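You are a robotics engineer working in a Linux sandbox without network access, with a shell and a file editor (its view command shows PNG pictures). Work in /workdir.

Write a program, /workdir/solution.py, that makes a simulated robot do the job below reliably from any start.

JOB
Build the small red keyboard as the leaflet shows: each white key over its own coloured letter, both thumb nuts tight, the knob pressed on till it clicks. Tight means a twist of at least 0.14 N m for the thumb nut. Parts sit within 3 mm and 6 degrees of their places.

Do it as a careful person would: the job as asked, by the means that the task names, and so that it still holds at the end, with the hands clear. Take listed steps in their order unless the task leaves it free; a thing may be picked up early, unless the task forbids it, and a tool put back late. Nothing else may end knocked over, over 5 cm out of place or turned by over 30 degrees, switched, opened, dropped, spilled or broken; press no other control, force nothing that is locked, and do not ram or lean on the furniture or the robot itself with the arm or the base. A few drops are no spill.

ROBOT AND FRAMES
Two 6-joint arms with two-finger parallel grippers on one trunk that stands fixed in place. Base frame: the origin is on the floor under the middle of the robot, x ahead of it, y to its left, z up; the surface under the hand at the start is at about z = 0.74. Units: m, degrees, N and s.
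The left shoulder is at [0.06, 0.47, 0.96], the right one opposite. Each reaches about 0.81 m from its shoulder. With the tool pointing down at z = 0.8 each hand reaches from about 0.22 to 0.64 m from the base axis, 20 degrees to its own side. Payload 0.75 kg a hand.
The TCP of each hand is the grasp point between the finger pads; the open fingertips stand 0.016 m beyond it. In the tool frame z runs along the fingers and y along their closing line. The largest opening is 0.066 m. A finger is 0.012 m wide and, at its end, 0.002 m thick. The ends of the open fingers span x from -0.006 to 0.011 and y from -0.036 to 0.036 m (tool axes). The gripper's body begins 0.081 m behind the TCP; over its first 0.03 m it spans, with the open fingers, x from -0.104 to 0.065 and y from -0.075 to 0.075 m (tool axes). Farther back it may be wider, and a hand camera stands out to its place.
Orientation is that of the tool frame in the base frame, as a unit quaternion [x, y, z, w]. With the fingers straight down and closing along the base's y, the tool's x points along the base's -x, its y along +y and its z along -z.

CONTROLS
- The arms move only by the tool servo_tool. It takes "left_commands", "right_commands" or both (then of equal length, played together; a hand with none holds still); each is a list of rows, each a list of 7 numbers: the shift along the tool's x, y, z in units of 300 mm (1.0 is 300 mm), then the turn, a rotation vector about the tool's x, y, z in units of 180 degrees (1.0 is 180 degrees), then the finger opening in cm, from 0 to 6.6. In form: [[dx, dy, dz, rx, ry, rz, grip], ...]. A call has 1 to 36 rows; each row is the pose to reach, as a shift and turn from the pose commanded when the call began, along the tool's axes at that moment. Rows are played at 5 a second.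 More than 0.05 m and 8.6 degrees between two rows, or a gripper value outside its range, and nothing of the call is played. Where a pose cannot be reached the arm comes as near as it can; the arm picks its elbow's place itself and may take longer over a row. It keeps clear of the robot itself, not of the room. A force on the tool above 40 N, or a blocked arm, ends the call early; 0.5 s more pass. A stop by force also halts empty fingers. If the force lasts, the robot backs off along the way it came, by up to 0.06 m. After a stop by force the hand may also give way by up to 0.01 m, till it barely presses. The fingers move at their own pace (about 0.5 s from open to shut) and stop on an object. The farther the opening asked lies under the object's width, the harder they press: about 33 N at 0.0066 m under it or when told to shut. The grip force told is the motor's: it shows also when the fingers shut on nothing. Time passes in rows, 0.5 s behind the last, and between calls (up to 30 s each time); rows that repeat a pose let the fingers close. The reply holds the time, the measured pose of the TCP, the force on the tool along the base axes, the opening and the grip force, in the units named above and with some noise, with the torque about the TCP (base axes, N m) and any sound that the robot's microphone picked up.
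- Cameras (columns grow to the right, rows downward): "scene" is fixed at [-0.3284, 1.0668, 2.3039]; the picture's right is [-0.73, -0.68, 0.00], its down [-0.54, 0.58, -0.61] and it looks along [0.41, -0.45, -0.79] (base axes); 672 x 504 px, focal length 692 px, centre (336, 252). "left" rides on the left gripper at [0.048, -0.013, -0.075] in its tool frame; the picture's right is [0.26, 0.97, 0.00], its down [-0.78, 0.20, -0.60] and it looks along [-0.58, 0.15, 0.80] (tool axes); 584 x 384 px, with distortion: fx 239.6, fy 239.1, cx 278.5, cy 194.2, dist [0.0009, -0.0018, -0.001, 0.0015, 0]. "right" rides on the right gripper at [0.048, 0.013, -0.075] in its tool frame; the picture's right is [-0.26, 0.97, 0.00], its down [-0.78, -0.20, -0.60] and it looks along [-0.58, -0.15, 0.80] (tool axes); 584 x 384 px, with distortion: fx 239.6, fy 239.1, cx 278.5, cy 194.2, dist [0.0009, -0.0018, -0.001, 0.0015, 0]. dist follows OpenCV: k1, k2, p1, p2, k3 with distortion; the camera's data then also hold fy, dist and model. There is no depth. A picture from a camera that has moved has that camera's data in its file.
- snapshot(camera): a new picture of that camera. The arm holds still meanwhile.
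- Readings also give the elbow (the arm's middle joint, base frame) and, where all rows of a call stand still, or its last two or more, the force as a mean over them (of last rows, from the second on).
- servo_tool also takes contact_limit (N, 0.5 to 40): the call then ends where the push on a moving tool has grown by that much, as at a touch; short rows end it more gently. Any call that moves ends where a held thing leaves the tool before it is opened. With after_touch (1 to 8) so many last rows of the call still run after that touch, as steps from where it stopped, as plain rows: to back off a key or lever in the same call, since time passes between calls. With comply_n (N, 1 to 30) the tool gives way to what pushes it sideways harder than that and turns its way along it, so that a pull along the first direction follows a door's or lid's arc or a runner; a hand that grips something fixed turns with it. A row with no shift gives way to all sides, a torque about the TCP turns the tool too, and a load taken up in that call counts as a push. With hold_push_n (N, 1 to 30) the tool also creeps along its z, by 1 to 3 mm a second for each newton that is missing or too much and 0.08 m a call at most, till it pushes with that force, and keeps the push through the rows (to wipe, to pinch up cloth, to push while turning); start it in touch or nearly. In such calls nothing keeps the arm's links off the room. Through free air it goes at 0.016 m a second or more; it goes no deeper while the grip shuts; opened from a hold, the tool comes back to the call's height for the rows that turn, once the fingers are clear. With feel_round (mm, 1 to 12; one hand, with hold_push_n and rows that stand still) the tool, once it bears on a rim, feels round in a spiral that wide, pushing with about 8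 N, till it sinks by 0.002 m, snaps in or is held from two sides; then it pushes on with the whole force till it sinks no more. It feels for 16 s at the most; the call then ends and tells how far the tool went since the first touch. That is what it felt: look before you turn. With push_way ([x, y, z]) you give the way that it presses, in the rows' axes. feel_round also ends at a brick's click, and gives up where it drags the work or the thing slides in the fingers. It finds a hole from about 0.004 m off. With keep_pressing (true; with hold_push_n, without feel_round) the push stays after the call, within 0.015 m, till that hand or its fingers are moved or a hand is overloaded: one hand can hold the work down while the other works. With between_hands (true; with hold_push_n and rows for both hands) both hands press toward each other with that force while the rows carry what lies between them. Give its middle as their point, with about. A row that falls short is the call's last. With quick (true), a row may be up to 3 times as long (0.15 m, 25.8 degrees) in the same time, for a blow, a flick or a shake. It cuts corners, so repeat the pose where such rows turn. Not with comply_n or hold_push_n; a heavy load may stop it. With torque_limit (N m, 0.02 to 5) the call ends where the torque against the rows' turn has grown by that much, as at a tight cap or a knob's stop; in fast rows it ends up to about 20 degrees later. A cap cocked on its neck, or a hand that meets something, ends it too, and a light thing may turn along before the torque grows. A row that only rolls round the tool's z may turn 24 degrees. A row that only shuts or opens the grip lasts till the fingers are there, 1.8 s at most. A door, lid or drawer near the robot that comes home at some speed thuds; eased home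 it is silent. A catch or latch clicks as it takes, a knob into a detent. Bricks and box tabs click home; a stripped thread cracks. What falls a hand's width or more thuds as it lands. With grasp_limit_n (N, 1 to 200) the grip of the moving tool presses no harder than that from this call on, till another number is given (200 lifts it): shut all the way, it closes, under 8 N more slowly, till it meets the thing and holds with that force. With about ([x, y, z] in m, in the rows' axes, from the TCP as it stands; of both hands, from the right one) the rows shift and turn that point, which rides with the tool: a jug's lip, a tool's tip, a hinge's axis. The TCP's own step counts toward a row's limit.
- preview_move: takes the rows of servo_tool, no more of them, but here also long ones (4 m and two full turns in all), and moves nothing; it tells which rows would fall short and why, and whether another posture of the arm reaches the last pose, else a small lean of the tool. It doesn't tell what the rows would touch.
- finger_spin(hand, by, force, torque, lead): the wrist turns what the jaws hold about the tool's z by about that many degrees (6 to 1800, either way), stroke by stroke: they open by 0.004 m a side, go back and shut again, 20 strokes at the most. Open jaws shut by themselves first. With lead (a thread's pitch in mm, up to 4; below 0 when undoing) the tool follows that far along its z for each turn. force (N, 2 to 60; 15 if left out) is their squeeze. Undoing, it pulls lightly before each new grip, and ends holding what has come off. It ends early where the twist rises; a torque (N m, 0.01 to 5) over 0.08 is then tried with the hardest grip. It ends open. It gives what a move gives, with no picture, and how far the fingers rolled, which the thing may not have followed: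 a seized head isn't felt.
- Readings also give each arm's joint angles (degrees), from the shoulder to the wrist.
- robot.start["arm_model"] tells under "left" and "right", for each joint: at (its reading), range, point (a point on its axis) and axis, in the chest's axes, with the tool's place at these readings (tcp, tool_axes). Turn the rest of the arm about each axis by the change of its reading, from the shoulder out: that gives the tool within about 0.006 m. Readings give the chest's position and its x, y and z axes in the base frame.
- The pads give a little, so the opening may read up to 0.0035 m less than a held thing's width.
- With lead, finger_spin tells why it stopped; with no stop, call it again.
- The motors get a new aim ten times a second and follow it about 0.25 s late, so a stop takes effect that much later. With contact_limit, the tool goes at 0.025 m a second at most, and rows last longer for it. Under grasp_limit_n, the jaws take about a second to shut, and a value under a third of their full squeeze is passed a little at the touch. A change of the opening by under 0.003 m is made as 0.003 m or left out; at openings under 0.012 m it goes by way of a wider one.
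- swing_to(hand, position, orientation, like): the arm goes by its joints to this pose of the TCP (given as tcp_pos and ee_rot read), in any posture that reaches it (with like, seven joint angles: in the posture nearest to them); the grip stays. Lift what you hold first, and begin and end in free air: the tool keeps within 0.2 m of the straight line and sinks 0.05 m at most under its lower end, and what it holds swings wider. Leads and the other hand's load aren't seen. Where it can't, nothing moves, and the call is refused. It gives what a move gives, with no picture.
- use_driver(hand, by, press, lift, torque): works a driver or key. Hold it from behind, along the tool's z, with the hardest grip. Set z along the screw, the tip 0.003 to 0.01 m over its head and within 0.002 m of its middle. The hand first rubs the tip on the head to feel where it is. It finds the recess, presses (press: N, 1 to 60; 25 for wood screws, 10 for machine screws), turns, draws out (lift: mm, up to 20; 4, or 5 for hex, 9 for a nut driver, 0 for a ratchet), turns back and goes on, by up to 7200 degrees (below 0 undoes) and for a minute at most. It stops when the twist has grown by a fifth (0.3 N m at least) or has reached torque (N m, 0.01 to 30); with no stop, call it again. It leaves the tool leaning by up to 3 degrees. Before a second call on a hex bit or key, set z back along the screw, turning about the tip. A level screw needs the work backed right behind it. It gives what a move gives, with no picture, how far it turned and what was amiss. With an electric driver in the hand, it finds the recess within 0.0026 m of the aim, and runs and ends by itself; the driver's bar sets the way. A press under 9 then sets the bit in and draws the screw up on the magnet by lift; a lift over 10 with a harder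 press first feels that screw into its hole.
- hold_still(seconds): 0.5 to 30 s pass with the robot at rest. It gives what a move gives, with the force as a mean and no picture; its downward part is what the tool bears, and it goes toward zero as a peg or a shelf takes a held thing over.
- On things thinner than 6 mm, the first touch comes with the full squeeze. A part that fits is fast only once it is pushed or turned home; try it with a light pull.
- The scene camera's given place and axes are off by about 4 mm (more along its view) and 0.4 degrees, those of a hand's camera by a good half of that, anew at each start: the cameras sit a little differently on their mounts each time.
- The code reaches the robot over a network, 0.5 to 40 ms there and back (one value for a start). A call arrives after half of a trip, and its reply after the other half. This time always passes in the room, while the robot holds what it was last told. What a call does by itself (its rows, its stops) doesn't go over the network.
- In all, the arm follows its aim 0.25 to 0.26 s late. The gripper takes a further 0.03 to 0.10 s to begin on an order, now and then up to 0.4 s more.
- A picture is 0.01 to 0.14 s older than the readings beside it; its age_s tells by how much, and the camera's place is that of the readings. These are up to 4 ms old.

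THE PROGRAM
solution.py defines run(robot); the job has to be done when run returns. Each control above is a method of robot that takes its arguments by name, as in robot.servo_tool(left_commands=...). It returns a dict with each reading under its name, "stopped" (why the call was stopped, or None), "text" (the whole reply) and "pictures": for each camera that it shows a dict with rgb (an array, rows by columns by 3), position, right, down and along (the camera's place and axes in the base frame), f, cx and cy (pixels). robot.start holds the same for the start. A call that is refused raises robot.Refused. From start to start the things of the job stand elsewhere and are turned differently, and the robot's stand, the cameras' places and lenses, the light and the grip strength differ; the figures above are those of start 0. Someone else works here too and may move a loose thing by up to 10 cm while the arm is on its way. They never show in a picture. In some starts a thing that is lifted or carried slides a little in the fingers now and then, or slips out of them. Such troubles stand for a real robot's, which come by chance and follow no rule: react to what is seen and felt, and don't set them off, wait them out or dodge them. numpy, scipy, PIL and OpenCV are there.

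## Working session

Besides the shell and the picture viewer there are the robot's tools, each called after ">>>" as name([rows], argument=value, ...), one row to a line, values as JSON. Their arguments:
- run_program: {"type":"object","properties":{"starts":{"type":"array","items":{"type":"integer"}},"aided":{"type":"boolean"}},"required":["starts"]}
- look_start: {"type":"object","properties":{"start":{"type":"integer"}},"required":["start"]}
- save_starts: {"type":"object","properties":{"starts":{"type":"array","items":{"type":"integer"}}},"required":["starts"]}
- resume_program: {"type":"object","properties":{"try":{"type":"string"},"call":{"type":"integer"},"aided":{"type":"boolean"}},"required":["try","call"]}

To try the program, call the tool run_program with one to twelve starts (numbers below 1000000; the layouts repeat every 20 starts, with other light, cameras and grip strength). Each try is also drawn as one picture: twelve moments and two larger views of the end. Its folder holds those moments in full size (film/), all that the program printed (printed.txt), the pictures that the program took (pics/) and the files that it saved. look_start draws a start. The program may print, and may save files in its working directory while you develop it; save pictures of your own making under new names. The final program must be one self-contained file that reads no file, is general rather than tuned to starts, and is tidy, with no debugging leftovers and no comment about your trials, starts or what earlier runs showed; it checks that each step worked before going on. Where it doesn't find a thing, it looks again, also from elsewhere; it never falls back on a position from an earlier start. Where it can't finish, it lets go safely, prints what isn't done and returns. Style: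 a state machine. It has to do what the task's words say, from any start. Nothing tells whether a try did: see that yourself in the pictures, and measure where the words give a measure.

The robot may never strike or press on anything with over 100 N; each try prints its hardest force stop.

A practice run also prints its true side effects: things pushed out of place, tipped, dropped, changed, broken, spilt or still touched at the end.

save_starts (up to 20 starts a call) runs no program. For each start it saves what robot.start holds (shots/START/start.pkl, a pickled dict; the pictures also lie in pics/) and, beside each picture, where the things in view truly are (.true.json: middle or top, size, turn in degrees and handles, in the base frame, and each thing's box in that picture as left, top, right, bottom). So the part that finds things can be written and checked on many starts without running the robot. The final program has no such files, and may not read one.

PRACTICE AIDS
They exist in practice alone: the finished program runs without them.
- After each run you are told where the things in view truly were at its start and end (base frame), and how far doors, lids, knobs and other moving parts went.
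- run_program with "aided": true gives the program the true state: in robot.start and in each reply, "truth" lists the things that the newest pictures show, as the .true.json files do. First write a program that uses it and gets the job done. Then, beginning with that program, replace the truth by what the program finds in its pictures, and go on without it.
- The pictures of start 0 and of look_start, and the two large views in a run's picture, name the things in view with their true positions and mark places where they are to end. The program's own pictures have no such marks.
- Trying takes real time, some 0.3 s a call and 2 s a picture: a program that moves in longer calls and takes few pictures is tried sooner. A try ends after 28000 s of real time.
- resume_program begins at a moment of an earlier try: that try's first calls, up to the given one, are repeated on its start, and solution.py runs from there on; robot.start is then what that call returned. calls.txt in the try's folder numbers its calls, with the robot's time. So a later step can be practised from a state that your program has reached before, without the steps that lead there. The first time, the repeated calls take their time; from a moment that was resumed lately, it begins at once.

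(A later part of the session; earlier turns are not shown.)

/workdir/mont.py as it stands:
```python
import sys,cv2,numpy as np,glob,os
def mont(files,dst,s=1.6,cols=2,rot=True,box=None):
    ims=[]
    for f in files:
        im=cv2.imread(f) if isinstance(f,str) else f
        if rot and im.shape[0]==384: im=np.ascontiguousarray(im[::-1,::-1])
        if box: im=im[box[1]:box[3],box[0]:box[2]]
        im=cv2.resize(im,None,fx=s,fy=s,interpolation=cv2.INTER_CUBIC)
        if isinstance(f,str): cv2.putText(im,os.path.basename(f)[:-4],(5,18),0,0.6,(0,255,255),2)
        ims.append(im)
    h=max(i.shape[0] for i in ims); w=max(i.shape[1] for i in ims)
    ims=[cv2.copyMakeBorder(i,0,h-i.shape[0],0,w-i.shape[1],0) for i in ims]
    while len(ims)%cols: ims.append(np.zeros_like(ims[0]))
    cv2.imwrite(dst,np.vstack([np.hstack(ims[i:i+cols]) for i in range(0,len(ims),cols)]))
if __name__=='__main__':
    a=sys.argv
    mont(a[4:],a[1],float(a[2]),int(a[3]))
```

```bash
cd /workdir && cat src/70_planner.py src/47_detect.py
```

```text
# ---------------------------------------------------------------------------
# Planning: how to grip a part, and where to set it down to grip it anew.
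# ---------------------------------------------------------------------------

def hand_points(opening):
    """Points on the fingers and the palm in the tool's frame, and the room that each needs round it."""
    fingers = [(x, side * (opening / 2 + y), 16 - 74 * share)
               for share in (0, 0.07, 0.15, 0.25, 0.4, 0.6, 1) for side in (1, -1)
               for x in np.linspace(-6 - 25 * share, 11 + 13 * share, 4) for y in (0, 2 + 31 * share)]
    return np.vstack([fingers, PALM]), np.r_[np.zeros(len(fingers)), np.full(len(PALM), 7.0)]


class Grasp:
    """The tool's pose in a part's frame. With a fitting grasp the part can go to its seat."""

    def __init__(self, tips, width, slack, cost, fitting):
        self.tool, self.width, self.opening = tips @ DOWN @ shift(*-TIP), width, width + 2 * slack
        self.cost, self.fitting = cost + (7 - slack) / 6, fitting


def long_grasps(kind, depth, balance, sections):
    """Grasps across sections (y, left, right, height, whether fitting) of a part with its weight at y = balance."""
    for section, side, pitch, flip, slack in product(sections, range(0, 360, 90), range(-30, 31, 15), (90, -90), (7, 4)):
        y, left, right, height, fitting = section
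        width, thickness = (height, right - left) if side % 180 else (right - left, height)
        tips_height = max(thickness - depth, 3.5) + abs(pitch) / 10
        tips = (shift((left + right) / 2, y, height / 2) @ turn(Y, side) @ shift(z=tips_height - thickness / 2)
                @ turn(X, pitch) @ turn(Z, flip))
        grasp = Grasp(tips, width, slack, abs(y - balance) / 50 + abs(pitch) / 40, fitting and side == pitch == 0)
        if apply(inverse(grasp.tool), BODIES[kind].corners)[:, 2].min() > -55:
            yield grasp


def round_grasps(middle, width):
    for pitch, slack in product(range(-165, 181, 15), (7, 4)):
        yield Grasp(shift(z=middle) @ turn(X, pitch) @ shift(z=-4) @ turn(Z, 90), width, slack, abs(pitch) / 90, pitch == 0)


GRASPS = {
    'black': list(long_grasps('black', 14.5, -8, [(y, -5.7, 5.7, 31, True) for y in (-24, -8, 6)])),
    'rail': list(long_grasps('rail', 9, 0, [(y, -11, 11, 14, y == 23.5) for y in (-60, -23.5, 23.5, 60)])),
    'nut': list(round_grasps(8, 22.5)), 'knob': list(round_grasps(11, 20)),
    **{note: list(long_grasps(note, 7, -20, [(y, -HEAD, HEAD, 20, True) for y in (-52, -30)]
                              + [(y, *TAILS[note], 20, True) for y in (3, 25, 48)])) for note in NOTES}}


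def symmetries(kind):
    return np.array([turn(Z, yaw) for yaw in range(0, 360, 15 if kind in ROUND else 180 if kind == 'rail' else 360)])


class Relief:
    """How much level room there is beside some things, at any height."""

    SIZE = np.array([700, 1500])

    def __init__(self, centre, scene):
        self.origin = centre[:2] - self.SIZE / 2
        self.heights = np.full(self.SIZE, TABLE, np.float32)
        solids = [apply(T, piece.corners) for body, T in scene for piece in body.pieces if piece.edges != 'top']
        for corners in sorted(solids, key=lambda corners: corners[:, 2].max()):
            outline = cv2.convexHull(np.int32((corners[:, :2] - self.origin).round())[:, ::-1].copy())
            cv2.fillConvexPoly(self.heights, outline, 2.0 * round(corners[:, 2].max() / 2))
        self.levels = np.unique(self.heights)
        self.maps = np.array([np.clip(self.distance(self.heights < level) - self.distance(self.heights >= level), -60, 60)
                              for level in np.r_[self.levels, np.inf]], np.float16)

    @staticmethod
    def distance(mask):
        return cv2.distanceTransform(np.uint8(mask), cv2.DIST_L2, 5)

    def cells(self, points):
        return tuple(np.moveaxis(np.clip((points[..., :2] - self.origin).round(), 0, self.SIZE - 1).astype(int), -1, 0))

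    def room(self, points, under):
        """From each point to the nearest thing that comes up to so far under it; negative inside."""
        return self.maps[(np.searchsorted(self.levels, points[..., 2] - under), *self.cells(points))].astype(float)

    def highest(self, point, radius):
        return self.heights[self.cells(level_grid(point, radius, 1))].max()


class Plan:
    """Which arm grips a part how; rest is where it is set down, or None if it goes to its seat."""

    def __init__(self, cost, arm, grasp, symmetry, rest=None):
        self.cost, self.arm, self.grasp, self.symmetry, self.rest = cost, arm, grasp, symmetry, rest


class Planner:
    HOVER, REGRIP_COST = 35.0, 3.0

    def __init__(self, bench, thing, seat, failed):
        self.bench, self.thing, self.seat, self.failed = bench, thing, seat, failed
        self.grasps, self.turns = GRASPS[thing.kind], symmetries(thing.kind)
        self.relief = Relief(bench.case.middle, bench.scene(thing) + scene_of(bench.boards))
        self.places = None

    def strain(self, arm, tools):
        """The cost of some poses for an arm: near its full stretch, near the leaflet, or with the wrist wound up."""
        spare = arm.chain.spare_reach(shift(z=self.HOVER) @ tools)
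        wound = 1 - (tools[:, :2, 0] * unit(arm.chain.shoulder[:2] - tools[:, :2, 3])).sum(1)
        cost = 2 * (1 - spare / 40).clip(0) ** 2 + 0.25 * wound ** 2 + self.bench.overreach(tools) / 8
        return np.where(spare > 7, cost, np.inf)

    def costs(self, arm, grasp, poses, least_room):
        """The cost of having the hand at a grasp, for each of some poses of the part."""
        tools = poses @ grasp.tool
        costs = np.where((tools[:, 2, 2] < -0.45) & (np.abs(tools[:, 2, 1]) < 0.35), 4 * np.abs(tools[:, 2, 1]), np.inf)
        chosen = np.isfinite(costs) & (arm.chain.spare_reach(tools) > 7)
        points, needs = hand_points(grasp.opening) if chosen.any() else (np.zeros((1, 3)), 0)
        room = (self.relief.room(apply_each(tools[chosen], points), 1.5 + needs) - 1.5 * needs).min(1)
        crowding = np.where(room > least_room, 2 * (1 - room / 6).clip(0) ** 2, np.inf)
        costs[chosen] += grasp.cost + 1.5 * self.failed.count(grasp) + crowding + self.strain(arm, tools[chosen])
        return np.where(chosen, costs, np.inf)

    def reachable(self, arm, T):
        return all(arm.posture(shift(z=height) @ T, 5) is not None for height in (0, self.HOVER))

    def picks(self, arms, grasps):
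        """The ways to pick the part up, the cheapest first."""
        poses = self.thing.pose @ self.turns
        plans = [Plan(cost, arm, grasp, symmetry) for arm, grasp in product(arms, grasps)
                 for cost, symmetry in zip(self.costs(arm, grasp, poses, -3), self.turns) if np.isfinite(cost)]
        return (plan for plan in sorted(plans, key=lambda plan: plan.cost)
                if self.reachable(plan.arm, self.thing.pose @ plan.symmetry @ plan.grasp.tool))

    def fitting(self):
        """The grasps with which the left arm can bring the part to its seat, and what that costs."""
        left, grasps = self.bench.left, [grasp for grasp in self.grasps if grasp.fitting]
        if self.thing.kind in ROUND:
            return dict.fromkeys(grasps, 0.0)
        tools = {grasp: self.bench.case.pose @ shift(z=10) @ self.seat @ grasp.tool for grasp in grasps}
        return {grasp: self.strain(left, T[None])[0] for grasp, T in tools.items() if self.reachable(left, T)}

    def free_poses(self, attitude):
        """The poses, so turned, in which the part has level and known ground under it and room round it."""
        bench, body, kind = self.bench, self.thing.body, self.thing.kind
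        centre = np.r_[bench.case.middle[0] - 40, 0.5 * self.thing.middle[1].clip(0), TABLE]
        spots = level_grid(centre, 240, 10).reshape(-1, 3)
        known = np.vstack([apply(thing.pose, thing.body.corners) for thing in bench.boards + [bench.case]])
        bounds = ConvexHull(known[:, :2]).equations
        spots = spots[((spots[:, :2] @ bounds[:, :2].T + bounds[:, 2]).max(1) < -15) & (spots[:, 0] < bench.case.middle[0] + 70)]
        spots[:, 2] += BOARD * bench.on_boards(spots)
        spots = spots[self.relief.room(spots, -2) > 12]
        poses = []
        for yaw in range(0, 360, 15):
            T = resting(kind, (0, 0), 0, turn(Z, yaw) @ attitude)
            outline = apply(T, body.points[::3]) * (1, 1, 0)
            foot = spots[:, None] + 0.7 * outline[::3]
            level = (bench.on_boards(foot) == (spots[:, 2:] > TABLE)).all(1)
            room = self.relief.room(spots[:, None] + outline, -2).min(1)
            poses += [(shift(*spot) @ T, (1 - gap / 16).clip(0) ** 2) for spot, gap in zip(spots[level], room[level]) if gap > 4]
        return np.array([T for T, _ in poses]).reshape(-1, 4, 4), np.array([cost for _, cost in poses])

    def rests(self):
        """For each attitude to set the part down in: the poses, and what it costs to go on from there."""
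        if self.places is None:
            is_round, fitting = self.thing.kind in ROUND, self.fitting()
            poses, costs = self.free_poses(np.eye(4))
            onward = [cost + self.costs(self.bench.left, grasp, poses, 1) for grasp, cost in fitting.items()]
            costs = costs + np.min(onward + [np.full(len(poses), np.inf)], axis=0)
            best = np.argsort(costs)[:min(1200, np.isfinite(costs).sum())]
            self.places = [(poses[best] @ resting(self.thing.kind, (0, 0), 0, turn(X, lean)), costs[best] + abs(lean) / 12)
                           if lean else (poses[best], costs[best]) for lean in ((0, 20, -20, 40, -40) if is_round else (0,))]
            if self.thing.pose[2, 2] < 0.7 and self.thing.pose[2, 1] < 0.9:
                poses, costs = self.free_poses(turn(X, 90))
                onward = [self.costs(arm, grasp, poses, 4) for arm, grasp in product(self.bench.arms, self.grasps)
                          if -0.9 < grasp.tool[2, 2] < -0.7 and grasp.tool[1, 2] < 0 and grasp.opening > grasp.width + 10]
                self.places.append((poses, costs + np.min(onward, axis=0) + 2 * self.REGRIP_COST))
        return self.places

    def with_rest(self, plan):
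        """A pick, with the best place to set the part down from it; or None."""
        options = []
        for poses, onward in self.rests():
            way = np.linalg.norm(poses[:, :3, 3] - self.thing.middle, axis=1)
            costs = onward + self.costs(plan.arm, plan.grasp, poses, 1) + way / 400
            options += [(costs[i], poses[i]) for i in np.argsort(costs)[:6] if np.isfinite(costs[i])]
        for cost, rest in sorted(options, key=lambda option: option[0]):
            if self.reachable(plan.arm, rest @ plan.grasp.tool):
                return Plan(plan.cost + cost + self.REGRIP_COST, plan.arm, plan.grasp, plan.symmetry, rest)
        return None

    def best(self):
        """The cheapest plan, or None."""
        fitting, plans = self.fitting(), []
        for plan in self.picks([self.bench.left], fitting):
            plans.append(Plan(plan.cost + fitting[plan.grasp], plan.arm, plan.grasp, plan.symmetry))
        if min([plan.cost for plan in plans], default=np.inf) > self.REGRIP_COST + 1:
            cheapest = {}
            for plan in self.picks(self.bench.arms, self.grasps):
                cheapest.setdefault((plan.arm, plan.grasp), plan)
            plans += filter(None, map(self.with_rest, list(cheapest.values())[:50]))
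        return min(plans, key=lambda plan: plan.cost, default=None)


# ---------------------------------------------------------------------------
# Finding the loose parts.
# ---------------------------------------------------------------------------

UPRIGHT, TOPPLED = [np.eye(4)], [turn(Y, 90), turn(Y, -90), turn(Y, 180)]
LYING, LEANING, TUMBLED = stiffness([6, 6, 2], [0.7, 0.7, 5]), stiffness(6, 6), stiffness(5, 15)
BELIEVABLE, CONVINCING = 0.4, 0.72


def best_views(pictures, body, T, count):
    """The pictures that show most of a body, and that from nearest."""
    def worth(picture):
        points = apply(T, body.points[::4])
        pixels = picture.project(points)
        showing = picture.inside(pixels) & (picture.colours(pixels[None] / 4, picture.clear())[0] > 0.5)
        return (showing / np.linalg.norm(points - picture.eye, axis=1) ** 2).sum()

    return sorted(pictures, key=worth, reverse=True)[:count]


def standing_out(pictures, body, T, scene):
    """From 0 to 1: how cleanly a body's paint parts from the ground along its outline."""
    (cue, least), own = CUES[body.paint], PAINT_INDEX[body.paint]
    shares, counts = [0.0], [1.0]
    for picture in pictures:
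        corners = picture.project(apply(T, body.corners))
        step = max(1.0, picture.focal[0] / np.linalg.norm(apply(T, body.centre) - picture.eye))
        low, high = (np.clip(end, 0, picture.size - 1) for end in (corners.min(0) - 6 * step, corners.max(0) + 6 * step))
        if (high - low).min() < 8 * step:
            continue
        pixels = np.stack(np.meshgrid(*(np.arange(a, b, step) for a, b in zip(low, high))), -1)
        _, paint, normal, owner = picture.drawn(pixels, [(body, T)] + list(scene))
        inside = ~grown((owner != 0) | (paint != own), 1) & ((normal[..., 2] > 0.5) | (body.paint != 'ivory'))
        rim = grown(owner == 0, 5) & ~grown((owner == 0) | (paint == own) | (paint == PAINT_INDEX['finger']), 1)
        if min(inside.sum(), rim.sum()) > 20:
            values = cue(picture.colours(pixels))
            inner, outer = np.median(values[inside]), np.median(values[rim])
            level = inner - 0.5 * np.clip(inner - outer, least, 2 * least)
            shares.append(max(0.0, (values[inside] > level).mean() + (values[rim] < level).mean() - 1))
            counts.append(inside.sum())
    return np.average(shares, weights=counts * np.add(shares, 0.1))


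def hue_agreement(pictures, kind, T, scene):
    """From 0 to 1: how well a white key's disc has its note's hue."""
    if kind not in NOTES:
        return 1.0
    points = apply(T, np.vstack([circle(0, -53.5, 20.1, 6.2, 12), circle(0, -32, 20.1, 6.2, 12)]))
    contrasts = []
    for picture in pictures:
        pixels, sight = picture.project(points), points - picture.eye
        free = cast(picture.eye, unit(sight), list(scene) + picture.hidden)[0] > np.linalg.norm(sight, axis=1) - 2
        free = (free & picture.inside(pixels) & (unit(sight) @ T[:3, 2] < -0.25)).reshape(2, -1)
        if free.sum(1).min() > 4:
            disc, ivory = tone(picture.colours(pixels.reshape(2, -1, 2)))[..., 1:]
            contrasts.append(np.median(disc[free[0]], axis=0) - np.median(ivory[free[1]], axis=0))
    if not contrasts:
        return 0.85
    seen, expected = np.mean(contrasts, axis=0), (tone(np.array(PAINTS[kind])) - tone(np.array(PAINTS['ivory'])))[1:]
    return np.exp(-(degrees_between(seen, expected) / 70) ** 2) * min(1, np.linalg.norm(seen) / 0.08)


def fit_part(pictures, kind, guess, scene, prior, reach=16):
    """Fit a part in the best pictures; its score allows for its colours too."""
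    body = BODIES[kind]
    pictures = best_views(pictures, body, guess, 3)
    found = fit(pictures, body, guess, prior, scene, reach)
    found.score *= (standing_out(pictures, body, found.pose, scene) * hue_agreement(pictures, kind, found.pose, scene)
                    * min(1, found.extent / 12))
    return found


def resting(kind, xy, height, turned):
    """The pose in which a part, so turned, has its middle over a point and its lowest corner at a height."""
    body = BODIES[kind]
    T = turned @ shift(*-body.centre)
    return shift(*xy, height - apply(T, body.corners)[:, 2].min()) @ T


def outlines(pictures, kind, attitude, centre, span, known, count):
    """The places round a point that look most like a part, lying in some attitude, from above."""
    upright_round = kind in ROUND and abs(attitude[2, 2]) > 0.9
    angles = range(0, 360, 360 if upright_round else 20 if kind in ROUND else 5)
    poses = [resting(kind, centre[:2], TABLE + BOARD, turn(Z, angle) @ attitude) for angle in angles]
    found = []
    for likeness, T in matches(pictures, BODIES[kind], poses, span, 2, scene_of(known)):
        rough = Thing(kind, T)
        if len(found) < count and likeness > 0.3 and not any(map(rough.overlaps, known + found)):
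            found.append(rough)
    return found


def lookalikes(thing, score):
    """Other poses that a part which fits so well may have: a black key's ends and a round part's sides are alike."""
    if thing.kind == 'black':
        return [(T, LYING) for T in turned_about_middle(thing.body, thing.pose, [180])]
    if thing.kind in ROUND and score < CONVINCING:
        tilts = [turn(Z, yaw) @ turn(Y, tilt) for tilt in (30, 60, 90, 120) for yaw in range(0, 360, 45)]
        return [(shift(*thing.middle) @ R @ shift(*-thing.body.centre), TUMBLED)
                for R in tilts + [np.eye(4), turn(Y, 180)]]
    return []


def laid_flat(thing):
    """A part's pose, turned flat onto a face if it is nearly so."""
    axes = np.vstack([thing.pose[:3, :3].T, -thing.pose[:3, :3].T])
    up = axes[axes[:, 2].argmax()]
    levelling = pose(rotation(np.cross(up, Z) * (up[2] > 0.98)))
    return shift(*thing.middle) @ levelling @ shift(*-thing.middle) @ thing.pose


def best_reading(pictures, thing, scene, doubting):
    """A part's best fit near its pose; simpler readings are preferred."""
    def fitted(T, prior):
        first = fit_part(pictures, thing.kind, T, scene, prior)
        leaning = fit_part(pictures, thing.kind, first.pose, scene, LEANING) if prior is LYING and first.score > 0.2 else first
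        return leaning if leaning.score > first.score + 0.04 else first

    best = fitted(laid_flat(thing), LYING)
    others = [fitted(*other) for other in lookalikes(thing, best.score)] if doubting else []
    return max([best] + others, key=lambda found: found.score + 0.04 * (found is best and thing.kind in ROUND))


def detect(areas, wanted, known, ground, doubted, toppled):
    """Search areas (pictures, centre, span) for some kinds of parts beside the known things."""
    found = []
    for paint in ('ivory', 'walnut', 'brass', 'ebony'):
        kinds, options = [kind for kind in wanted if BODIES[kind].paint == paint], []
        scene = scene_of(known + found)
        for kind, (pictures, centre, span) in product(dict.fromkeys(kinds), areas):
            for attitude in TOPPLED if toppled and kind not in ROUND else UPRIGHT:
                for rough in outlines(pictures, kind, attitude, centre, span, known + found, 4 + 2 * kinds.count(kind)):
                    rough.pose = resting(kind, rough.middle[:2], ground(rough.middle), pose(rough.pose))
                    if hue_agreement(pictures, kind, rough.pose, scene) > 0.4:
                        reading = best_reading(pictures, rough, scene, toppled or kind == 'black')
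                        options.append((reading.score, Thing(kind, reading.pose)))
        for score, thing in sorted(options, key=lambda option: 0.1 * sum(map(option[1].overlaps, doubted)) - option[0]):
            if score > BELIEVABLE and thing.kind in kinds and not any(map(thing.overlaps, known + found)):
                kinds.remove(thing.kind)
                found.append(thing)
    return found
```

```bash
cd /workdir && cat src/40_vision.py src/45_search.py; cat mkd.sh; cat x_dev.py; cat ed.py
```

```text
# ---------------------------------------------------------------------------
# Vision: a body's pose is fitted to the edges that a picture shows.
# ---------------------------------------------------------------------------

OPPONENT = np.array([[0.33, 0.33, 0.33], [0.7, -0.7, 0.0], [0.4, 0.4, -0.8]])
PROFILE_STEP = 0.5
SCATTER = np.vstack([np.zeros(6), np.random.default_rng(0).normal(size=(47, 6))])


def tone(rgb):
    """Log brightness, redness and yellowness; their differences depend little on light and colour cast."""
    return np.log(np.maximum(rgb, 0) + 12.0) @ OPPONENT.T


class Picture:
    """A picture with its camera's pose and the things that hide a part of it."""

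    def __init__(self, data, camera, hidden=()):
        self.rgb = np.asarray(data['rgb'], np.float32)
        self.size = np.array(self.rgb.shape[1::-1])
        self.focal = np.array([data['f'], data.get('fy', data['f'])], float)
        self.centre = np.array([data['cx'], data['cy']], float)
        self.distortion = np.array(data.get('dist', np.zeros(5)), float)
        self.camera, self.hidden, self.mask = camera, list(hidden), None

    @property
    def eye(self):
        return self.camera[:3, 3]

    def bent(self, flat):
        k1, k2, p1, p2, k3 = self.distortion
        x, y = np.clip(flat[..., 0], -2, 2), np.clip(flat[..., 1], -2, 2)
        r2 = x * x + y * y
        radial = r2 * (k1 + r2 * (k2 + r2 * k3))
        return np.stack([x * radial + 2 * p1 * x * y + p2 * (r2 + 2 * x * x),
                         y * radial + 2 * p2 * x * y + p1 * (r2 + 2 * y * y)], -1)

    def project(self, points):
        local = (points - self.eye) @ self.camera[:3, :3]
        flat = local[..., :2] / np.maximum(local[..., 2:], 1e-3)
        return (flat + self.bent(flat)) * self.focal + self.centre

    def rays(self, pixels):
        flat = (pixels - self.centre) / self.focal
        flat = flat - self.bent(flat)
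        return unit(np.concatenate([flat, np.ones_like(flat[..., :1])], -1) @ self.camera[:3, :3].T)

    def inside(self, pixels, margin=3):
        return ((pixels > margin) & (pixels < self.size - 1 - margin)).all(-1)

    def drawn(self, pixels, scene):
        """What a two-dimensional array of pixels should show; glossy black mirrors the ground at a slant."""
        rays = self.rays(pixels).reshape(-1, 3)
        distance, paint, normal, owner = cast(self.eye, rays, list(scene) + self.hidden)
        slanting = (paint == PAINT_INDEX['ebony']) & (normal[:, 2] < 0.5) & ((normal * rays).sum(1) > -0.5)
        paint = np.where(slanting, PAINT_INDEX['sheen'], paint)
        return [a.reshape(pixels.shape[:2] + a.shape[1:]) for a in (distance, paint, normal, owner)]

    def clear(self):
        """At a quarter of the size: 1 where the hand leaves the view free."""
        if self.mask is None:
            pixels = 4.0 * np.stack(np.meshgrid(*map(np.arange, self.size // 4)), -1)
            self.mask = np.float32(self.drawn(pixels, [])[3] < 0)
        return self.mask

    def colours(self, pixels, image=None):
        """Colours at a two-dimensional array of pixels."""
        return cv2.remap(self.rgb if image is None else image, pixels.astype(np.float32), None,
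                         cv2.INTER_CUBIC, borderMode=cv2.BORDER_REPLICATE)


class Edges:
    """The points on a body's edges that should show in a picture, and the edges seen near each of them."""

    def __init__(self, picture, body, T, others, reach):
        self.picture = picture
        self.choose(body, T, others, reach)
        if len(self.points):
            self.search(reach)

    def choose(self, body, T, others, reach):
        picture = self.picture
        points = apply(T, body.points)
        sight = points - picture.eye
        facing = np.einsum('nkj,nj->nk', body.normals @ T[:3, :3].T, sight) < 0
        pixels = picture.project(points)
        along = (picture.project(points + 0.1 * body.directions @ T[:3, :3].T) - pixels) / 0.1
        distinct = ~body.tiny | (reach <= np.maximum(3, 3 * picture.focal[0] / np.linalg.norm(sight, axis=1)))
        showing = np.where(body.outline, facing.sum(1) == 1, facing.any(1)) & distinct
        index = np.flatnonzero(showing & picture.inside(pixels))
        across = unit(along[index])[:, ::-1] * (1, -1)
        probes = pixels[index, None] + np.array([0, -1.3, 1.3, -4, 4])[:, None] * across[:, None]
        distance, paint, normal, owner = picture.drawn(probes, [(body, T)] + list(others))
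        own_distance = np.linalg.norm(sight[index], axis=1)
        covered = (owner > 0) & (distance < own_distance[:, None] - 3)
        same_paint = paint[:, 1] == paint[:, 2]
        folded = (normal[:, 1] * normal[:, 2]).sum(1) < 0.9
        keep = ((distance[:, 0] > own_distance - 1) & ~covered.any(1) & (~same_paint | folded)
                & (owner[:, 1:3] == 0).any(1))
        self.index = index[keep]
        self.points, self.pixels, self.across = body.points[self.index], pixels[self.index], across[keep]
        self.paints, self.rising = paint[keep, 1:3], normal[keep, 1:3, 2:].clip(0)
        spacing = np.linalg.norm(along[self.index], axis=1) * body.lengths[self.index]
        mirrored = (self.paints == PAINT_INDEX['sheen']).any(1) & (self.paints != PAINT_INDEX['ebony']).all(1)
        self.weight = np.minimum(1, spacing / 4) * np.where(same_paint[keep] | mirrored, 0.25, 1.0)

    def search(self, reach):
        steps = np.arange(-reach - 4, reach + 4.1, PROFILE_STEP)
        line = self.pixels[:, None] + steps[:, None] * self.across[:, None]
        beside = self.across[:, None, ::-1] * (1, -1)
        profile = np.mean([self.picture.colours(line + k * beside) for k in (-1, 0, 1)], axis=0)
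        slope = ndimage.gaussian_filter1d(profile, 1.4, axis=1, order=1, mode='nearest') / PROFILE_STEP
        size = np.linalg.norm(slope, axis=2)
        sharp = slope - 0.8 * ndimage.gaussian_filter1d(profile, 5, axis=1, order=1, mode='nearest') / PROFILE_STEP
        change = (sharp / (ndimage.gaussian_filter1d(profile, 3, axis=1) + 20)) @ OPPONENT.T
        likeness = 0
        bare = self.paints[..., None] == 0
        for ground, glare in product(('table', 'board'), (0, 1)):
            colours = PAINT_COLOURS[self.paints] * (0.6 + 0.4 * self.rising) + glare * GLOSS[self.paints, None] * self.rising
            contrast = np.diff(tone(np.where(bare, 0.85 * np.array(PAINTS[ground]), colours)), axis=1)
            agreement = np.clip(0.4 + (unit(change) * unit(contrast)).sum(2), 0.05, 1)
            agreement = np.where(np.linalg.norm(contrast, axis=2) > 0.3, agreement, 0.7)
            likeness = np.maximum(likeness, agreement * (1 - 0.4 * glare))
        strength = (change ** 2).sum(2)
        strength = likeness * strength / (strength + 0.035 ** 2)
        before, here, after = size[:, :-2], size[:, 1:-1], size[:, 2:]
        peak = (here > before) & (here >= after) & (np.abs(steps[1:-1]) <= reach)
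        peak &= here > 0.4 * ndimage.maximum_filter1d(size, 11, axis=1)[:, 1:-1]
        strength = np.where(peak & self.picture.inside(line[:, 1:-1], 1), strength[:, 1:-1], 0)
        place = steps[1:-1] + PROFILE_STEP * np.clip(0.5 * (before - after) / (before + after - 2 * here - 1e-9), -1, 1)
        best = np.argsort(-strength, axis=1)[:, :4]
        self.places, self.strengths = np.take_along_axis(place, best, 1), np.take_along_axis(strength, best, 1)

    def jacobian(self, T):
        """Pixels across each edge for a twist of the body in its own frame."""
        to_camera = inverse(self.picture.camera) @ T
        local = apply(to_camera, self.points)
        scaled = self.across * self.picture.focal / local[:, 2:]
        gradient = np.c_[scaled, -(scaled * local[:, :2]).sum(1) / local[:, 2]] @ to_camera[:3, :3]
        return np.c_[gradient, np.cross(self.points, gradient)]


class Fit:
    """A fitted pose; score is the share of the expected edges that were found, extent their amount."""

    def __init__(self, T, information=np.zeros((6, 6)), score=0.0, extent=0.0):
        self.pose, self.information, self.score, self.extent = T, information, score, extent


def attraction(off, strengths, spread):
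    """For each point: how far off its likely edge lies (pixels), and how sure that edge is."""
    chance = strengths * np.exp(-0.5 * (off / spread) ** 2)
    total = chance.sum(-1)
    return (chance * off).sum(-1) / (total + 1e-12), total / (total + 0.15)


def fit(pictures, body, guess, prior, others=(), reach=10):
    """Fit a body's pose within reach pixels of a guess; prior is the information on its lying there."""
    T = guess
    for reach, draws in ((reach, SCATTER), (5, SCATTER[:16]), (3, SCATTER[:1])):
        views = [view for view in (Edges(picture, body, T, others, reach) for picture in pictures) if len(view.points)]
        if not views:
            return Fit(guess)
        J, weight, places, strengths = map(np.concatenate, zip(*(
            (view.jacobian(T), view.weight, view.places, view.strengths) for view in views)))
        squares, strayed = (J[:, :, None] * J[:, None]).reshape(-1, 36), to_twist(inverse(guess) @ T)
        leeway = prior + (weight @ squares).reshape(6, 6) / weight.sum() / (reach / 3) ** 2
        twists = draws @ np.linalg.inv(np.linalg.cholesky(leeway))
        for spread in np.geomspace(max(reach / 4, 1), 0.8, 9):
            miss, sure = attraction(places - (twists @ J.T)[..., None], strengths, spread)
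            trust = weight * sure / (0.5 + 0.5 * spread) ** 2
            information = (trust @ squares).reshape(-1, 6, 6)
            pull = (trust * miss) @ J - (twists + strayed) @ prior
            twists = twists + np.linalg.solve(information + prior, pull[..., None])[..., 0]
        best = np.argmax(sure @ weight - 0.5 * ((twists + strayed) @ prior * (twists + strayed)).sum(1))
        T = T @ from_twist(twists[best])
    return Fit(T, information[best], sure[best] @ weight / weight.sum(), weight.sum())


# ---------------------------------------------------------------------------
# Searching: pictures are laid flat and compared with drawings of a body.
# ---------------------------------------------------------------------------

def tone_cue(*weights):
    return lambda rgb: tone(rgb) @ weights


# For each paint: the number that sets it off from what lies round it, and by how much at the least.
CUES = {'ivory': (tone_cue(1, 0, -0.8), 0.3), 'ebony': (tone_cue(-1, -1, -0.8), 0.4), 'brass': (tone_cue(0, -1, 1), 0.3),
        'walnut': (tone_cue(0, 1, -0.45), 0.045), 'lacquer': (tone_cue(0, 1, 0), 0.2), 'board': (tone_cue(0, 1, 1), 0.2)}


def level_grid(centre, half, pitch):
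    """Points on a level square round centre; rows follow x and columns y."""
    steps = np.arange(-int(half / pitch), int(half / pitch) + 1) * pitch
    return centre + np.stack(np.meshgrid(steps, steps, 0.0, indexing='ij'), -1)[:, :, 0]


def flattened(pictures, grid):
    """The colours that pictures show on a grid of points, steep and near views first, and where any shows."""
    colours, total = np.zeros(grid.shape, np.float32), np.zeros(grid.shape[:2], np.float32)
    for picture in pictures:
        pixels, sight = picture.project(grid), grid - picture.eye
        distance = np.linalg.norm(sight, axis=-1)
        clear = picture.colours(pixels / 4, picture.clear()) > 0.9
        weight = (clear & picture.inside(pixels, 1) & (sight[..., 2] < -0.5 * distance)) * (200 / distance) ** 4
        colours += weight[..., None] * picture.colours(pixels)
        total += weight
    return colours / (total[..., None] + 1e-9), total > 0


def likeness_map(view, seen, drawing, weight):
    """For each shift of a drawing over a view: how well the two agree, from 0 to 1."""
    def slide(image, kernel):
        return cv2.matchTemplate(np.float32(image), np.float32(kernel), cv2.TM_CCORR)

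    weight, view = weight / weight.sum(), view * seen
    drawing = drawing - (weight * drawing).sum()
    share = np.maximum(slide(seen, weight), 1e-3)
    view_mean, drawing_mean = slide(view, weight) / share, slide(seen, weight * drawing) / share
    joint = slide(view, weight * drawing) - share * view_mean * drawing_mean
    view_spread = slide(view * view, weight) - share * view_mean ** 2
    drawing_spread = (weight * drawing ** 2).sum()
    return joint / np.sqrt((np.maximum(view_spread, 0) + 0.1 * drawing_spread) * drawing_spread + 1e-9)


def grown(mask, steps):
    return cv2.dilate(np.uint8(mask), cv2.getStructuringElement(cv2.MORPH_ELLIPSE, (2 * round(steps) + 1,) * 2)) > 0


def plan_view(grid, scene):
    """The paints of a scene, seen from far above a grid; 0 where there is nothing."""
    eye = grid.mean((0, 1)) + 1e5 * Z
    return cast(eye, unit(grid - eye).reshape(-1, 3), scene)[1].reshape(grid.shape[:2])


def matches(pictures, body, poses, span, pitch, ignored=()):
    """Slide a body, in each of some poses with a common middle, up to span mm over the level.

    Gives (likeness, pose) for each local best, the best first.
    """
    corners, middle, cue = apply(poses[0], body.corners), apply(poses[0], body.centre), CUES[body.paint][0]
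    centre = np.r_[middle[:2], corners[:, 2].max() - body.relief]
    half = pitch * np.ceil((np.linalg.norm(corners - middle, axis=1).max() + 8) / pitch)
    grid = level_grid(centre, half + span, pitch)
    colours, seen = flattened(pictures, grid)
    view, seen = cue(colours), seen & ~grown(plan_view(grid, ignored) > 0, 3 / pitch)
    shades = cue(PAINT_COLOURS)
    shades[0] = shades[0] if body.paint == 'board' else shades[:2].mean()
    maps = []
    for T in poses:
        paint = plan_view(level_grid(centre, half, pitch), [(body, T)])
        maps.append(likeness_map(view, seen, shades[paint], grown(paint > 0, 7 / pitch)))
    best, which = np.max(maps, axis=0), np.argmax(maps, axis=0)
    peaks = np.argwhere((best == ndimage.maximum_filter(best, 2 * int(10 / pitch) + 1)) & (best > 0.2))
    found = [(best[i, j], shift(*pitch * ((i, j) - np.array(best.shape) // 2)) @ poses[which[i, j]]) for i, j in peaks]
    return sorted(found, key=lambda match: -match[0])


def turned_about_middle(body, T, angles):
    middle = apply(T, body.centre)
    return [shift(*middle) @ turn(Z, angle) @ shift(*-middle) @ T for angle in angles]


def level_guesses(pictures, thing, span, angle):
    """Where the case or a board seems to be, up to span mm and some degrees from its pose."""
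    poses = turned_about_middle(thing.body, thing.pose, np.arange(-angle, angle + 1, 4))
    return [thing.pose] + [T for _, T in matches(pictures, thing.body, poses, span, 4)[:2]]


def aim_guesses(picture, T):
    """Where a pose would seem to be if the camera were aimed somewhat otherwise than it reads."""
    return [picture.camera @ turn(X, up) @ turn(Y, across) @ inverse(picture.camera) @ T
            for up, across in product(np.arange(-7.5, 8, 2.5), repeat=2)]


def find_case(picture, guesses, scene=()):
    """The case's fit from the best of some guesses, or None."""
    fits = [fit([picture], BODIES['case'], T, stiffness(15, 3), scene, reach=12) for T in guesses]
    best = max(fits, key=lambda found: found.score * min(found.extent, 100))
    best = fit([picture], BODIES['case'], best.pose, stiffness(8, 2), scene)
    return best if best.score > 0.62 and best.extent > 60 else None


#!/bin/bash
# development build; optional argument: a saved state to resume from; ONLY="'rail','nut'" limits the steps
cd /workdir; R=None; [ -n "$1" ] && R="'$1'"; O=None; [ -n "$ONLY" ] && O="($ONLY,)"; (cat src/[0-9]*.py; sed "s#RESUME_PATH#$R#; s#ONLY_KINDS#$O#" x_dev.py) > solution.py; python -c "import ast;ast.parse(open('solution.py').read())"; python -m pyflakes solution.py 2>/dev/null | head
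# development harness: logs, light records of pictures, saved states
import pickle, time, traceback, sys, types, copy, functools, os
np.set_printoptions(precision=1, suppress=True, linewidth=170)
RESUME = RESUME_PATH
ONLY = ONLY_KINDS
class Dev: n = 0; state = ''; looks = []; out = open('dev.txt', 'w'); builder = None; calls = []
def log(*a): print(*a, file=Dev.out, flush=True)
def tw(T): t = to_twist(T); return np.r_[t[:3], np.degrees(t[3:])]
class Recorder:
    def __init__(s, robot): s.robot, s.start, s.Refused = robot, robot.start, robot.Refused
    def __getattr__(s, name):
        if name.startswith('__'): raise AttributeError(name)
        def call(**kw):
            t = time.time(); r = getattr(s.robot, name)(**kw); Dev.n += 1
            Dev.calls.append((Dev.n, Dev.state, name, kw, {k: v for k, v in r.items() if k not in ('pictures', 'text')}, time.time() - t))
            if r.get('heard') or r.get('stopped'): log('      [%d]' % Dev.n, r.get('heard', ''), (r.get('stopped') or '')[:130])
            return r
        return call
    def __reduce__(s): return (str, ('robot',))
def share_module():
    mod = types.ModuleType(__name__); mod.__dict__.update(globals()); sys.modules[__name__] = mod
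def _get(s): d = dict(s.__dict__); d['rgb'] = s.rgb.astype('u1'); return d
def _set(s, d): s.__dict__.update(d); s.rgb = d['rgb'].astype('f4')
Picture.__getstate__, Picture.__setstate__ = _get, _set
def wrap(cls, name, before=None, after=None):
    f = getattr(cls, name) if cls else globals()[name]
    @functools.wraps(f)
    def g(*a, **k):
        m = before(*a, **k) if before else None
        r = f(*a, **k)
        if after: after(m, r, *a, **k)
        return r
    setattr(cls, name, g) if cls else globals().__setitem__(name, g)
def note_look(m, p, arm):
    B = Dev.builder.bench
    Dev.looks.append(dict(n=Dev.n, state=Dev.state, side=arm.side, camera=p.camera, tool=p.tool, gap=arm.gap, case=B.case.pose, things=[(t.kind, t.pose, t.seat is not None) for t in B.things], part=Dev.builder.part and (Dev.builder.part.kind, Dev.builder.part.pose)))
wrap(Arm, 'look', after=note_look)
def enter(name):
    def before(b):
        Dev.state = name
        if name in ('choose', 'draw_near', 'search', 'survey', 'recover', 'run_down', 'tighten', 'screw', 'press', 'finish'):
            share_module(); c = copy.copy(b); c.pictures = None; c.bench = copy.copy(b.bench); c.resume = b.resume.__name__
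            if name != 'survey': c.bench.sightings = []
            pickle.dump((c, name), open(f'state_{Dev.n}.pkl', 'wb'))
        log('%d %s%s' % (Dev.n, name.upper(), ' ' + b.step.name if name == 'choose' and b.steps else ''))
    return before
for _n in [n for n in 'calibrate survey draw_near search choose inspect pick set_down align insert check press screw run_down tighten recover give_up finish review regrip'.split() if hasattr(Builder, n)]: wrap(Builder, _n, enter(_n))
def note_plan(m, pl, b, part):
    if pl is None: return log('    no plan', part.kind, part.middle)
    log('    plan', part.kind, part.middle, 'tilt %.0f' % degrees_between(part.pose[:3, 2], Z), pl.arm.side, 'cost %.1f' % pl.cost, 'tips', apply(pl.grasp.tool, TIP), 'pitch %.0f' % degrees_between(pl.grasp.tool[:3, 2], -Z), 'open %.0f' % pl.grasp.opening, '' if pl.rest is None else 'rest %s tilt %.0f' % (pl.rest[:3, 3], degrees_between(pl.rest[:3, 2], Z)))
wrap(Builder, 'plan_for', after=note_plan)
wrap(Arm, 'settle', lambda *a: Dev.n, lambda m, r, arm, T, g, tol: log('    settle %d calls %.2f' % (Dev.n - m, arm.off(T, g))))
wrap(Arm, 'grip', after=lambda m, r, arm, o, **k: o == 0 and Dev.state == 'pick' and log('    gap %.1f' % arm.gap, 'at', tw(inverse(Dev.builder.part.pose @ Dev.builder.plan.grasp.tool) @ arm.tool)))
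def note_fit(m, f, pictures, body, guess, *a, **k):
    who = sys._getframe(2).f_code.co_name
    who = 'see_load' if who == 'fitted' and sys._getframe(3).f_code.co_name == 'see_load' else who
    if who in ('see_load', 'follow_case', 'check', 'round_nut', 'review'): log('    [%d] %s %.2f/%d' % (Dev.n, who, f.score, f.extent), tw(inverse(guess) @ f.pose))
wrap(None, 'fit', after=note_fit)
def note_part(m, f, pictures, kind, guess, *a, **k):
    if sys._getframe(2).f_code.co_name == 'pick': log('    [%d] hover %.2f/%d' % (Dev.n, f.score, f.extent), tw(inverse(guess) @ f.pose))
wrap(None, 'fit_part', after=note_part)
def note_reading(m, f, pictures, thing, scene, doubting):
    if sys._getframe(2).f_code.co_name == 'inspect' and doubting: log('    [%d] seen %.2f/%d' % (Dev.n, f.score, f.extent), tw(inverse(thing.pose) @ f.pose))
wrap(None, 'best_reading', after=note_reading)
wrap(Builder, 'off_seat', after=lambda m, r, *a: log('    off seat', np.array(r)))
wrap(Builder, 'round_nut', after=lambda m, r, *a: log('    nut height %.1f' % r))
wrap(Builder, 'stroke', lambda b, *a: b.bench.left.joints[5], lambda m, r, b, *a: log('    stroke', a, 'turned %.0f' % np.degrees(m - b.bench.left.joints[5]), r, 'tips', apply(inverse(b.bench.case.pose @ b.step.seat) @ b.bench.left.tool, TIP)))
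wrap(Bench, 'take_stock', lambda B, *a: list(B.things), lambda m, r, B, *a: log('    stock', len(B.things), [(t.kind, t.middle.round().astype(int).tolist(), int(degrees_between(t.pose[:3, 2], Z))) for t in B.things if t not in m]))
wrap(Bench, 'revise', lambda B, *a: list(B.things), lambda m, r, B, *a: log('    forgot', [t.kind for t in m if t not in B.things]))
wrap(Bench, 'sight_keys', after=lambda m, r, B, *a: log('    offsets', [np.degrees(x.offsets) for x in B.arms], len(B.sightings)))
_print = print
def print(*a, **k):
    if 'file' not in k: _print('!!!', Dev.n, *a, file=Dev.out, flush=True)
    else: _print(*a, **k)
def run(robot):
    rec = Recorder(robot); t = time.time(); c = time.process_time()
    try:
        if RESUME:
            share_module(); b, name = pickle.load(open('/workdir/runs/' + RESUME, 'rb')); Dev.n = int(RESUME.split('_')[-1][:-4])
            b.robot = rec; b.resume = getattr(b, b.resume); b.steps = [s for s in STEPS if s.name in [q.name for q in b.steps]]; b.failed = []; b.__dict__.setdefault('misses', 0)
            for a in b.bench.arms: a.robot = rec; a.read(robot.start)
            b.calibrate = getattr(b, name)
        else:
            b = Builder(rec); b.steps = [s for s in b.steps if ONLY is None or s.kind in ONLY]
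        Dev.builder = b; b.run()
    except BaseException: log(traceback.format_exc()); _print(traceback.format_exc()[-500:])
    finally:
        pickle.dump(Dev.looks, open('looks.pkl', 'wb')); pickle.dump(Dev.calls, open('calls.pkl', 'wb'))
        _print('sim %.0f' % Dev.calls[-1][4].get('time_s', 0), 'calls', Dev.n, 'real %.0f cpu %.0f' % (time.time() - t, time.process_time() - c), 'left', len(b.steps), 'troubles', open('dev.txt').read().count('!!!') - 1)
def sub(p,a,b):
    p='/workdir/'+(p if p.startswith('x_') else 'src/'+p); s=open(p).read(); assert s.count(a)==1,(p,a,s.count(a)); open(p,'w').write(s.replace(a,b))
def between(p,a,b,new):
    """replace from the start of a up to (not including) b"""
    p='/workdir/'+(p if p.startswith('x_') else 'src/'+p); s=open(p).read(); assert s.count(a)==1,(p,a,s.count(a)); i=s.index(a); j=s.index(b,i+1) if b else len(s); open(p,'w').write(s[:i]+new+s[j:])
```

```bash
cd /workdir && ls runs | tail -12 && cat t_c.py t_tr.py && cat dev.py | head -70
```

```text
024_start8
024_start9
025_start10
025_start11
026_start0
026_start1
026_start2
026_start3
026_start4
026_start5
026_start6
026_start7
from dev import *
# t_c.py RUN a b : calls in short
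run=sys.argv[1]; C=calls(run); a,b=int(sys.argv[2]),int(sys.argv[3]); side=sys.argv[4] if len(sys.argv)>4 else 'left'
for n in range(a,b+1):
    _,st,name,kw,r,*_=C[n]
    if name=='snapshot':
        print(n,'snap',[(t['name'][:9],np.round(np.array(t['centre'])*1000).astype(int).tolist(),t['yaw'],t['tilt']) for t in r.get('truth',[]) if 'piano' not in t['name'] and abs(t['centre'][1]-.27)<.2]); continue
    rows=kw.get(side+'_commands',[[0]*7]); o={k[:6]:v for k,v in kw.items() if 'commands' not in k}
    print(n,st[:5],len(rows),'rz %.0f g%.0f'%(rows[-1][5]*180,rows[-1][6]*10),o,(np.array(r[side+'_tcp_pos'])*1000).round(1),'F',r[side+'_ft_force'],'T',r[side+'_wrist_torque'][2],'gap %.1f'%(r[side+'_finger_gap']*1000),r[side+'_grip_force'],'j5',r[side+'_joint angles'][6],(r['stopped'] or '')[:40],r.get('heard',''))
from dev import *
for run in sys.argv[1:]:
    L=looks(run); C=calls(run); txt=open(f'runs/{run}/dev.txt').read().split('\n')
    for n,d in L.items():
        if d['state'] in('align','insert','press'):
            tr=C[n][4].get('truth',[]); m=apply(d['part'][1],BODIES[d['part'][0]].centre); case=[t for t in tr if 'case' in t['name']]
            if not case or len(tr)<2: continue
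            c0=1000*np.array(case[0]['centre'])-apply(d['case'],(0,0,30))
            t=min([t for t in tr if 'case' not in t['name']],key=lambda t:np.linalg.norm(1000*np.array(t['centre'])-c0-m))
            print(n,d['state'][:5],d['part'][0],'true tilt',t['tilt'],'yaw %.0f'%(t['yaw']-case[0]['yaw']),'height',round(1000*np.diff(t['foot_top_z'])[0]),'d',(1000*np.array(t['centre'])-c0*(1,1,0)-m).round(1),[l.strip()[6:] for l in txt if f'[{n}] see_load' in l])
import glob,pickle,sys,time,json
_src=''.join(open(f).read() for f in sorted(glob.glob('/workdir/src/[0-9]*.py')))
open('/workdir/lib.py','w').write(_src)
from lib import *
np.set_printoptions(precision=2, suppress=True, linewidth=170)
from mont import mont
def read_camera(p): return pose(Rotation.from_matrix(np.array([p['right'],p['down'],p['along']]).T).as_matrix(),np.array(p['position'])*1000)
def read_tool(r,side): return pose(Rotation.from_quat(r[side+'_ee_rot']).as_matrix(),np.array(r[side+'_tcp_pos'])*1000)
def mm(T): T=T.copy(); T[:3,3]*=1000; return T
def tw(T): t=to_twist(T); return np.r_[t[:3],np.degrees(t[3:])]
def draw(pic,things,others=(),s=2,gamma=0.75,box=None,label=None):
    im=cv2.resize(((np.clip(pic.rgb[...,::-1],0,255)/255)**gamma*255).astype('u1'),None,fx=s,fy=s,interpolation=cv2.INTER_CUBIC)
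    for i,(b,T) in enumerate(things):
        e=Edges(pic,b,T,list(things[:i])+list(things[i+1:])+list(others),3)
        if not len(e.points): continue
        m,sure=attraction(e.places,e.strengths,0.8)
        for p,su in zip(e.pixels,sure):
            cv2.circle(im,tuple(int(round(x*16)) for x in (p+.5)*s-.5),int(8*s**.5),(0,255,0) if su>0.5 else (0,0,255),-1,cv2.LINE_AA,4)
    if pic.size[1]==384: im=np.ascontiguousarray(im[::-1,::-1])
    if box: im=np.ascontiguousarray(im[int(box[1]*s):int(box[3]*s),int(box[0]*s):int(box[2]*s)])
    if label is not None: cv2.putText(im,str(label),(5,20),0,0.6,(0,255,255),2)
    return im
def sheet(ims,name='v/a.png',cols=2): mont(ims,'/workdir/'+name,1,cols,rot=False)
def param_fit(make,par,items,iters=8,sig=2.0,verbose=True):
    """items: dicts with pics, T, prior, others, key. make(par,key)->Body. Joint fit of par and poses."""
    par=dict(par); names=list(par); p0=np.array([par[n] for n in names]); keys={it['key'] for it in items}
    for k in range(iters):
        B={key:make(par,key) for key in keys}; dB={}
        for key in keys:
            d=[]
            for n in names:
                b=make({**par,n:par[n]+1e-4},key)
                d.append((b.points-B[key].points)/1e-4 if b.points.shape==B[key].points.shape else 0*B[key].points)
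            dB[key]=np.array(d)
        H=np.eye(len(names))/sig**2; g=-(np.array([par[n] for n in names])-p0)/sig**2; sp=max(0.8,2.0*0.7**k); back=[]; sc=[]
        for it in items:
            it.setdefault('anchor',it['T']); A=np.zeros((6+len(names),)*2); b=np.zeros(6+len(names)); fo=ex=1e-9
            for pic in it['pics']:
                e=Edges(pic,B[it['key']],it['T'],it.get('others',()),np.ceil(2*sp+1))
                if not len(e.points): continue
                m,su=attraction(e.places,e.strengths,sp); J=e.jacobian(it['T']); J=np.c_[J,np.einsum('nj,pnj->np',J[:,:3],dB[it['key']][:,e.index])]
                w=e.weight*su/0.7**2; A+=J.T@(J*w[:,None]); b+=J.T@(w*m); fo+=e.weight@su; ex+=e.weight.sum()
            A[:6,:6]+=it['prior']; b[:6]-=it['prior']@to_twist(inverse(it['anchor'])@it['T']); Ai=np.linalg.inv(A[:6,:6])
            H+=A[6:,6:]-A[6:,:6]@Ai@A[:6,6:]; g+=b[6:]-A[6:,:6]@Ai@b[:6]; back.append((Ai,A[:6,6:],b[:6])); it['score']=fo/ex
        d=np.linalg.solve(H,g)*1.3
        for n,x in zip(names,d): par[n]+=x
        for it,(Ai,A,b) in zip(items,back): it['T']=it['T']@from_twist(Ai@(b-A@d))
    sd=np.sqrt(np.diag(np.linalg.inv(H)))
    if verbose: print(' '.join('%s=%.2f(%.2f)'%(n,par[n],s) for n,s in zip(names,sd))); print('scores',np.array([it['score'] for it in items]))
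    return par
def finger_blocks(gap,m=2.5):
    out=[]
    for sg in (1,-1):
        y=lambda a,b:sorted((sg*(gap/2+a),sg*(gap/2+b)))
        out.append(Piece(rectangle(-17-m,25+m,*y(2,27+m),-58),rectangle(3-m,12+m,*y(-m,2+m),16+m),'finger',edges=None))
        out.append(Piece(rectangle(-17-m,34,*y(3.5,27+m),-58),rectangle(0,31,*y(1.5,27+m),-38),'finger',edges=None))
        out.append(Piece(rectangle(-20,25,*y(4,27+m),-90),rectangle(-17-m,25,*y(4,27+m),-58),'finger',edges=None))
    return Body(out)
import os
class Rb: pass
def load(run):
    log=pickle.load(open(f'/workdir/runs/{run}/log.pkl','rb')); f=f'/workdir/runs/{run}/data.pkl'
    return log,(pickle.load(open(f,'rb')) if os.path.exists(f) else None)
def picture_of(log,d):
    data=list(log[d['i']][2]['pictures'].values())[0]
    p=Picture(data,d['camera'],[(finger_body(d['gap']),d['tool'])]); p.tool=d['tool']; return p
sys.modules['<run_path>']=sys.modules['lib']
def survey(run):
    log,D=load(run); B=pickle.load(open(glob.glob(f'/workdir/runs/{run}/state_*.pkl')[0],'rb'))['B']
    P=[picture_of(log,d) for d in D if d['tag']=='survey']
```

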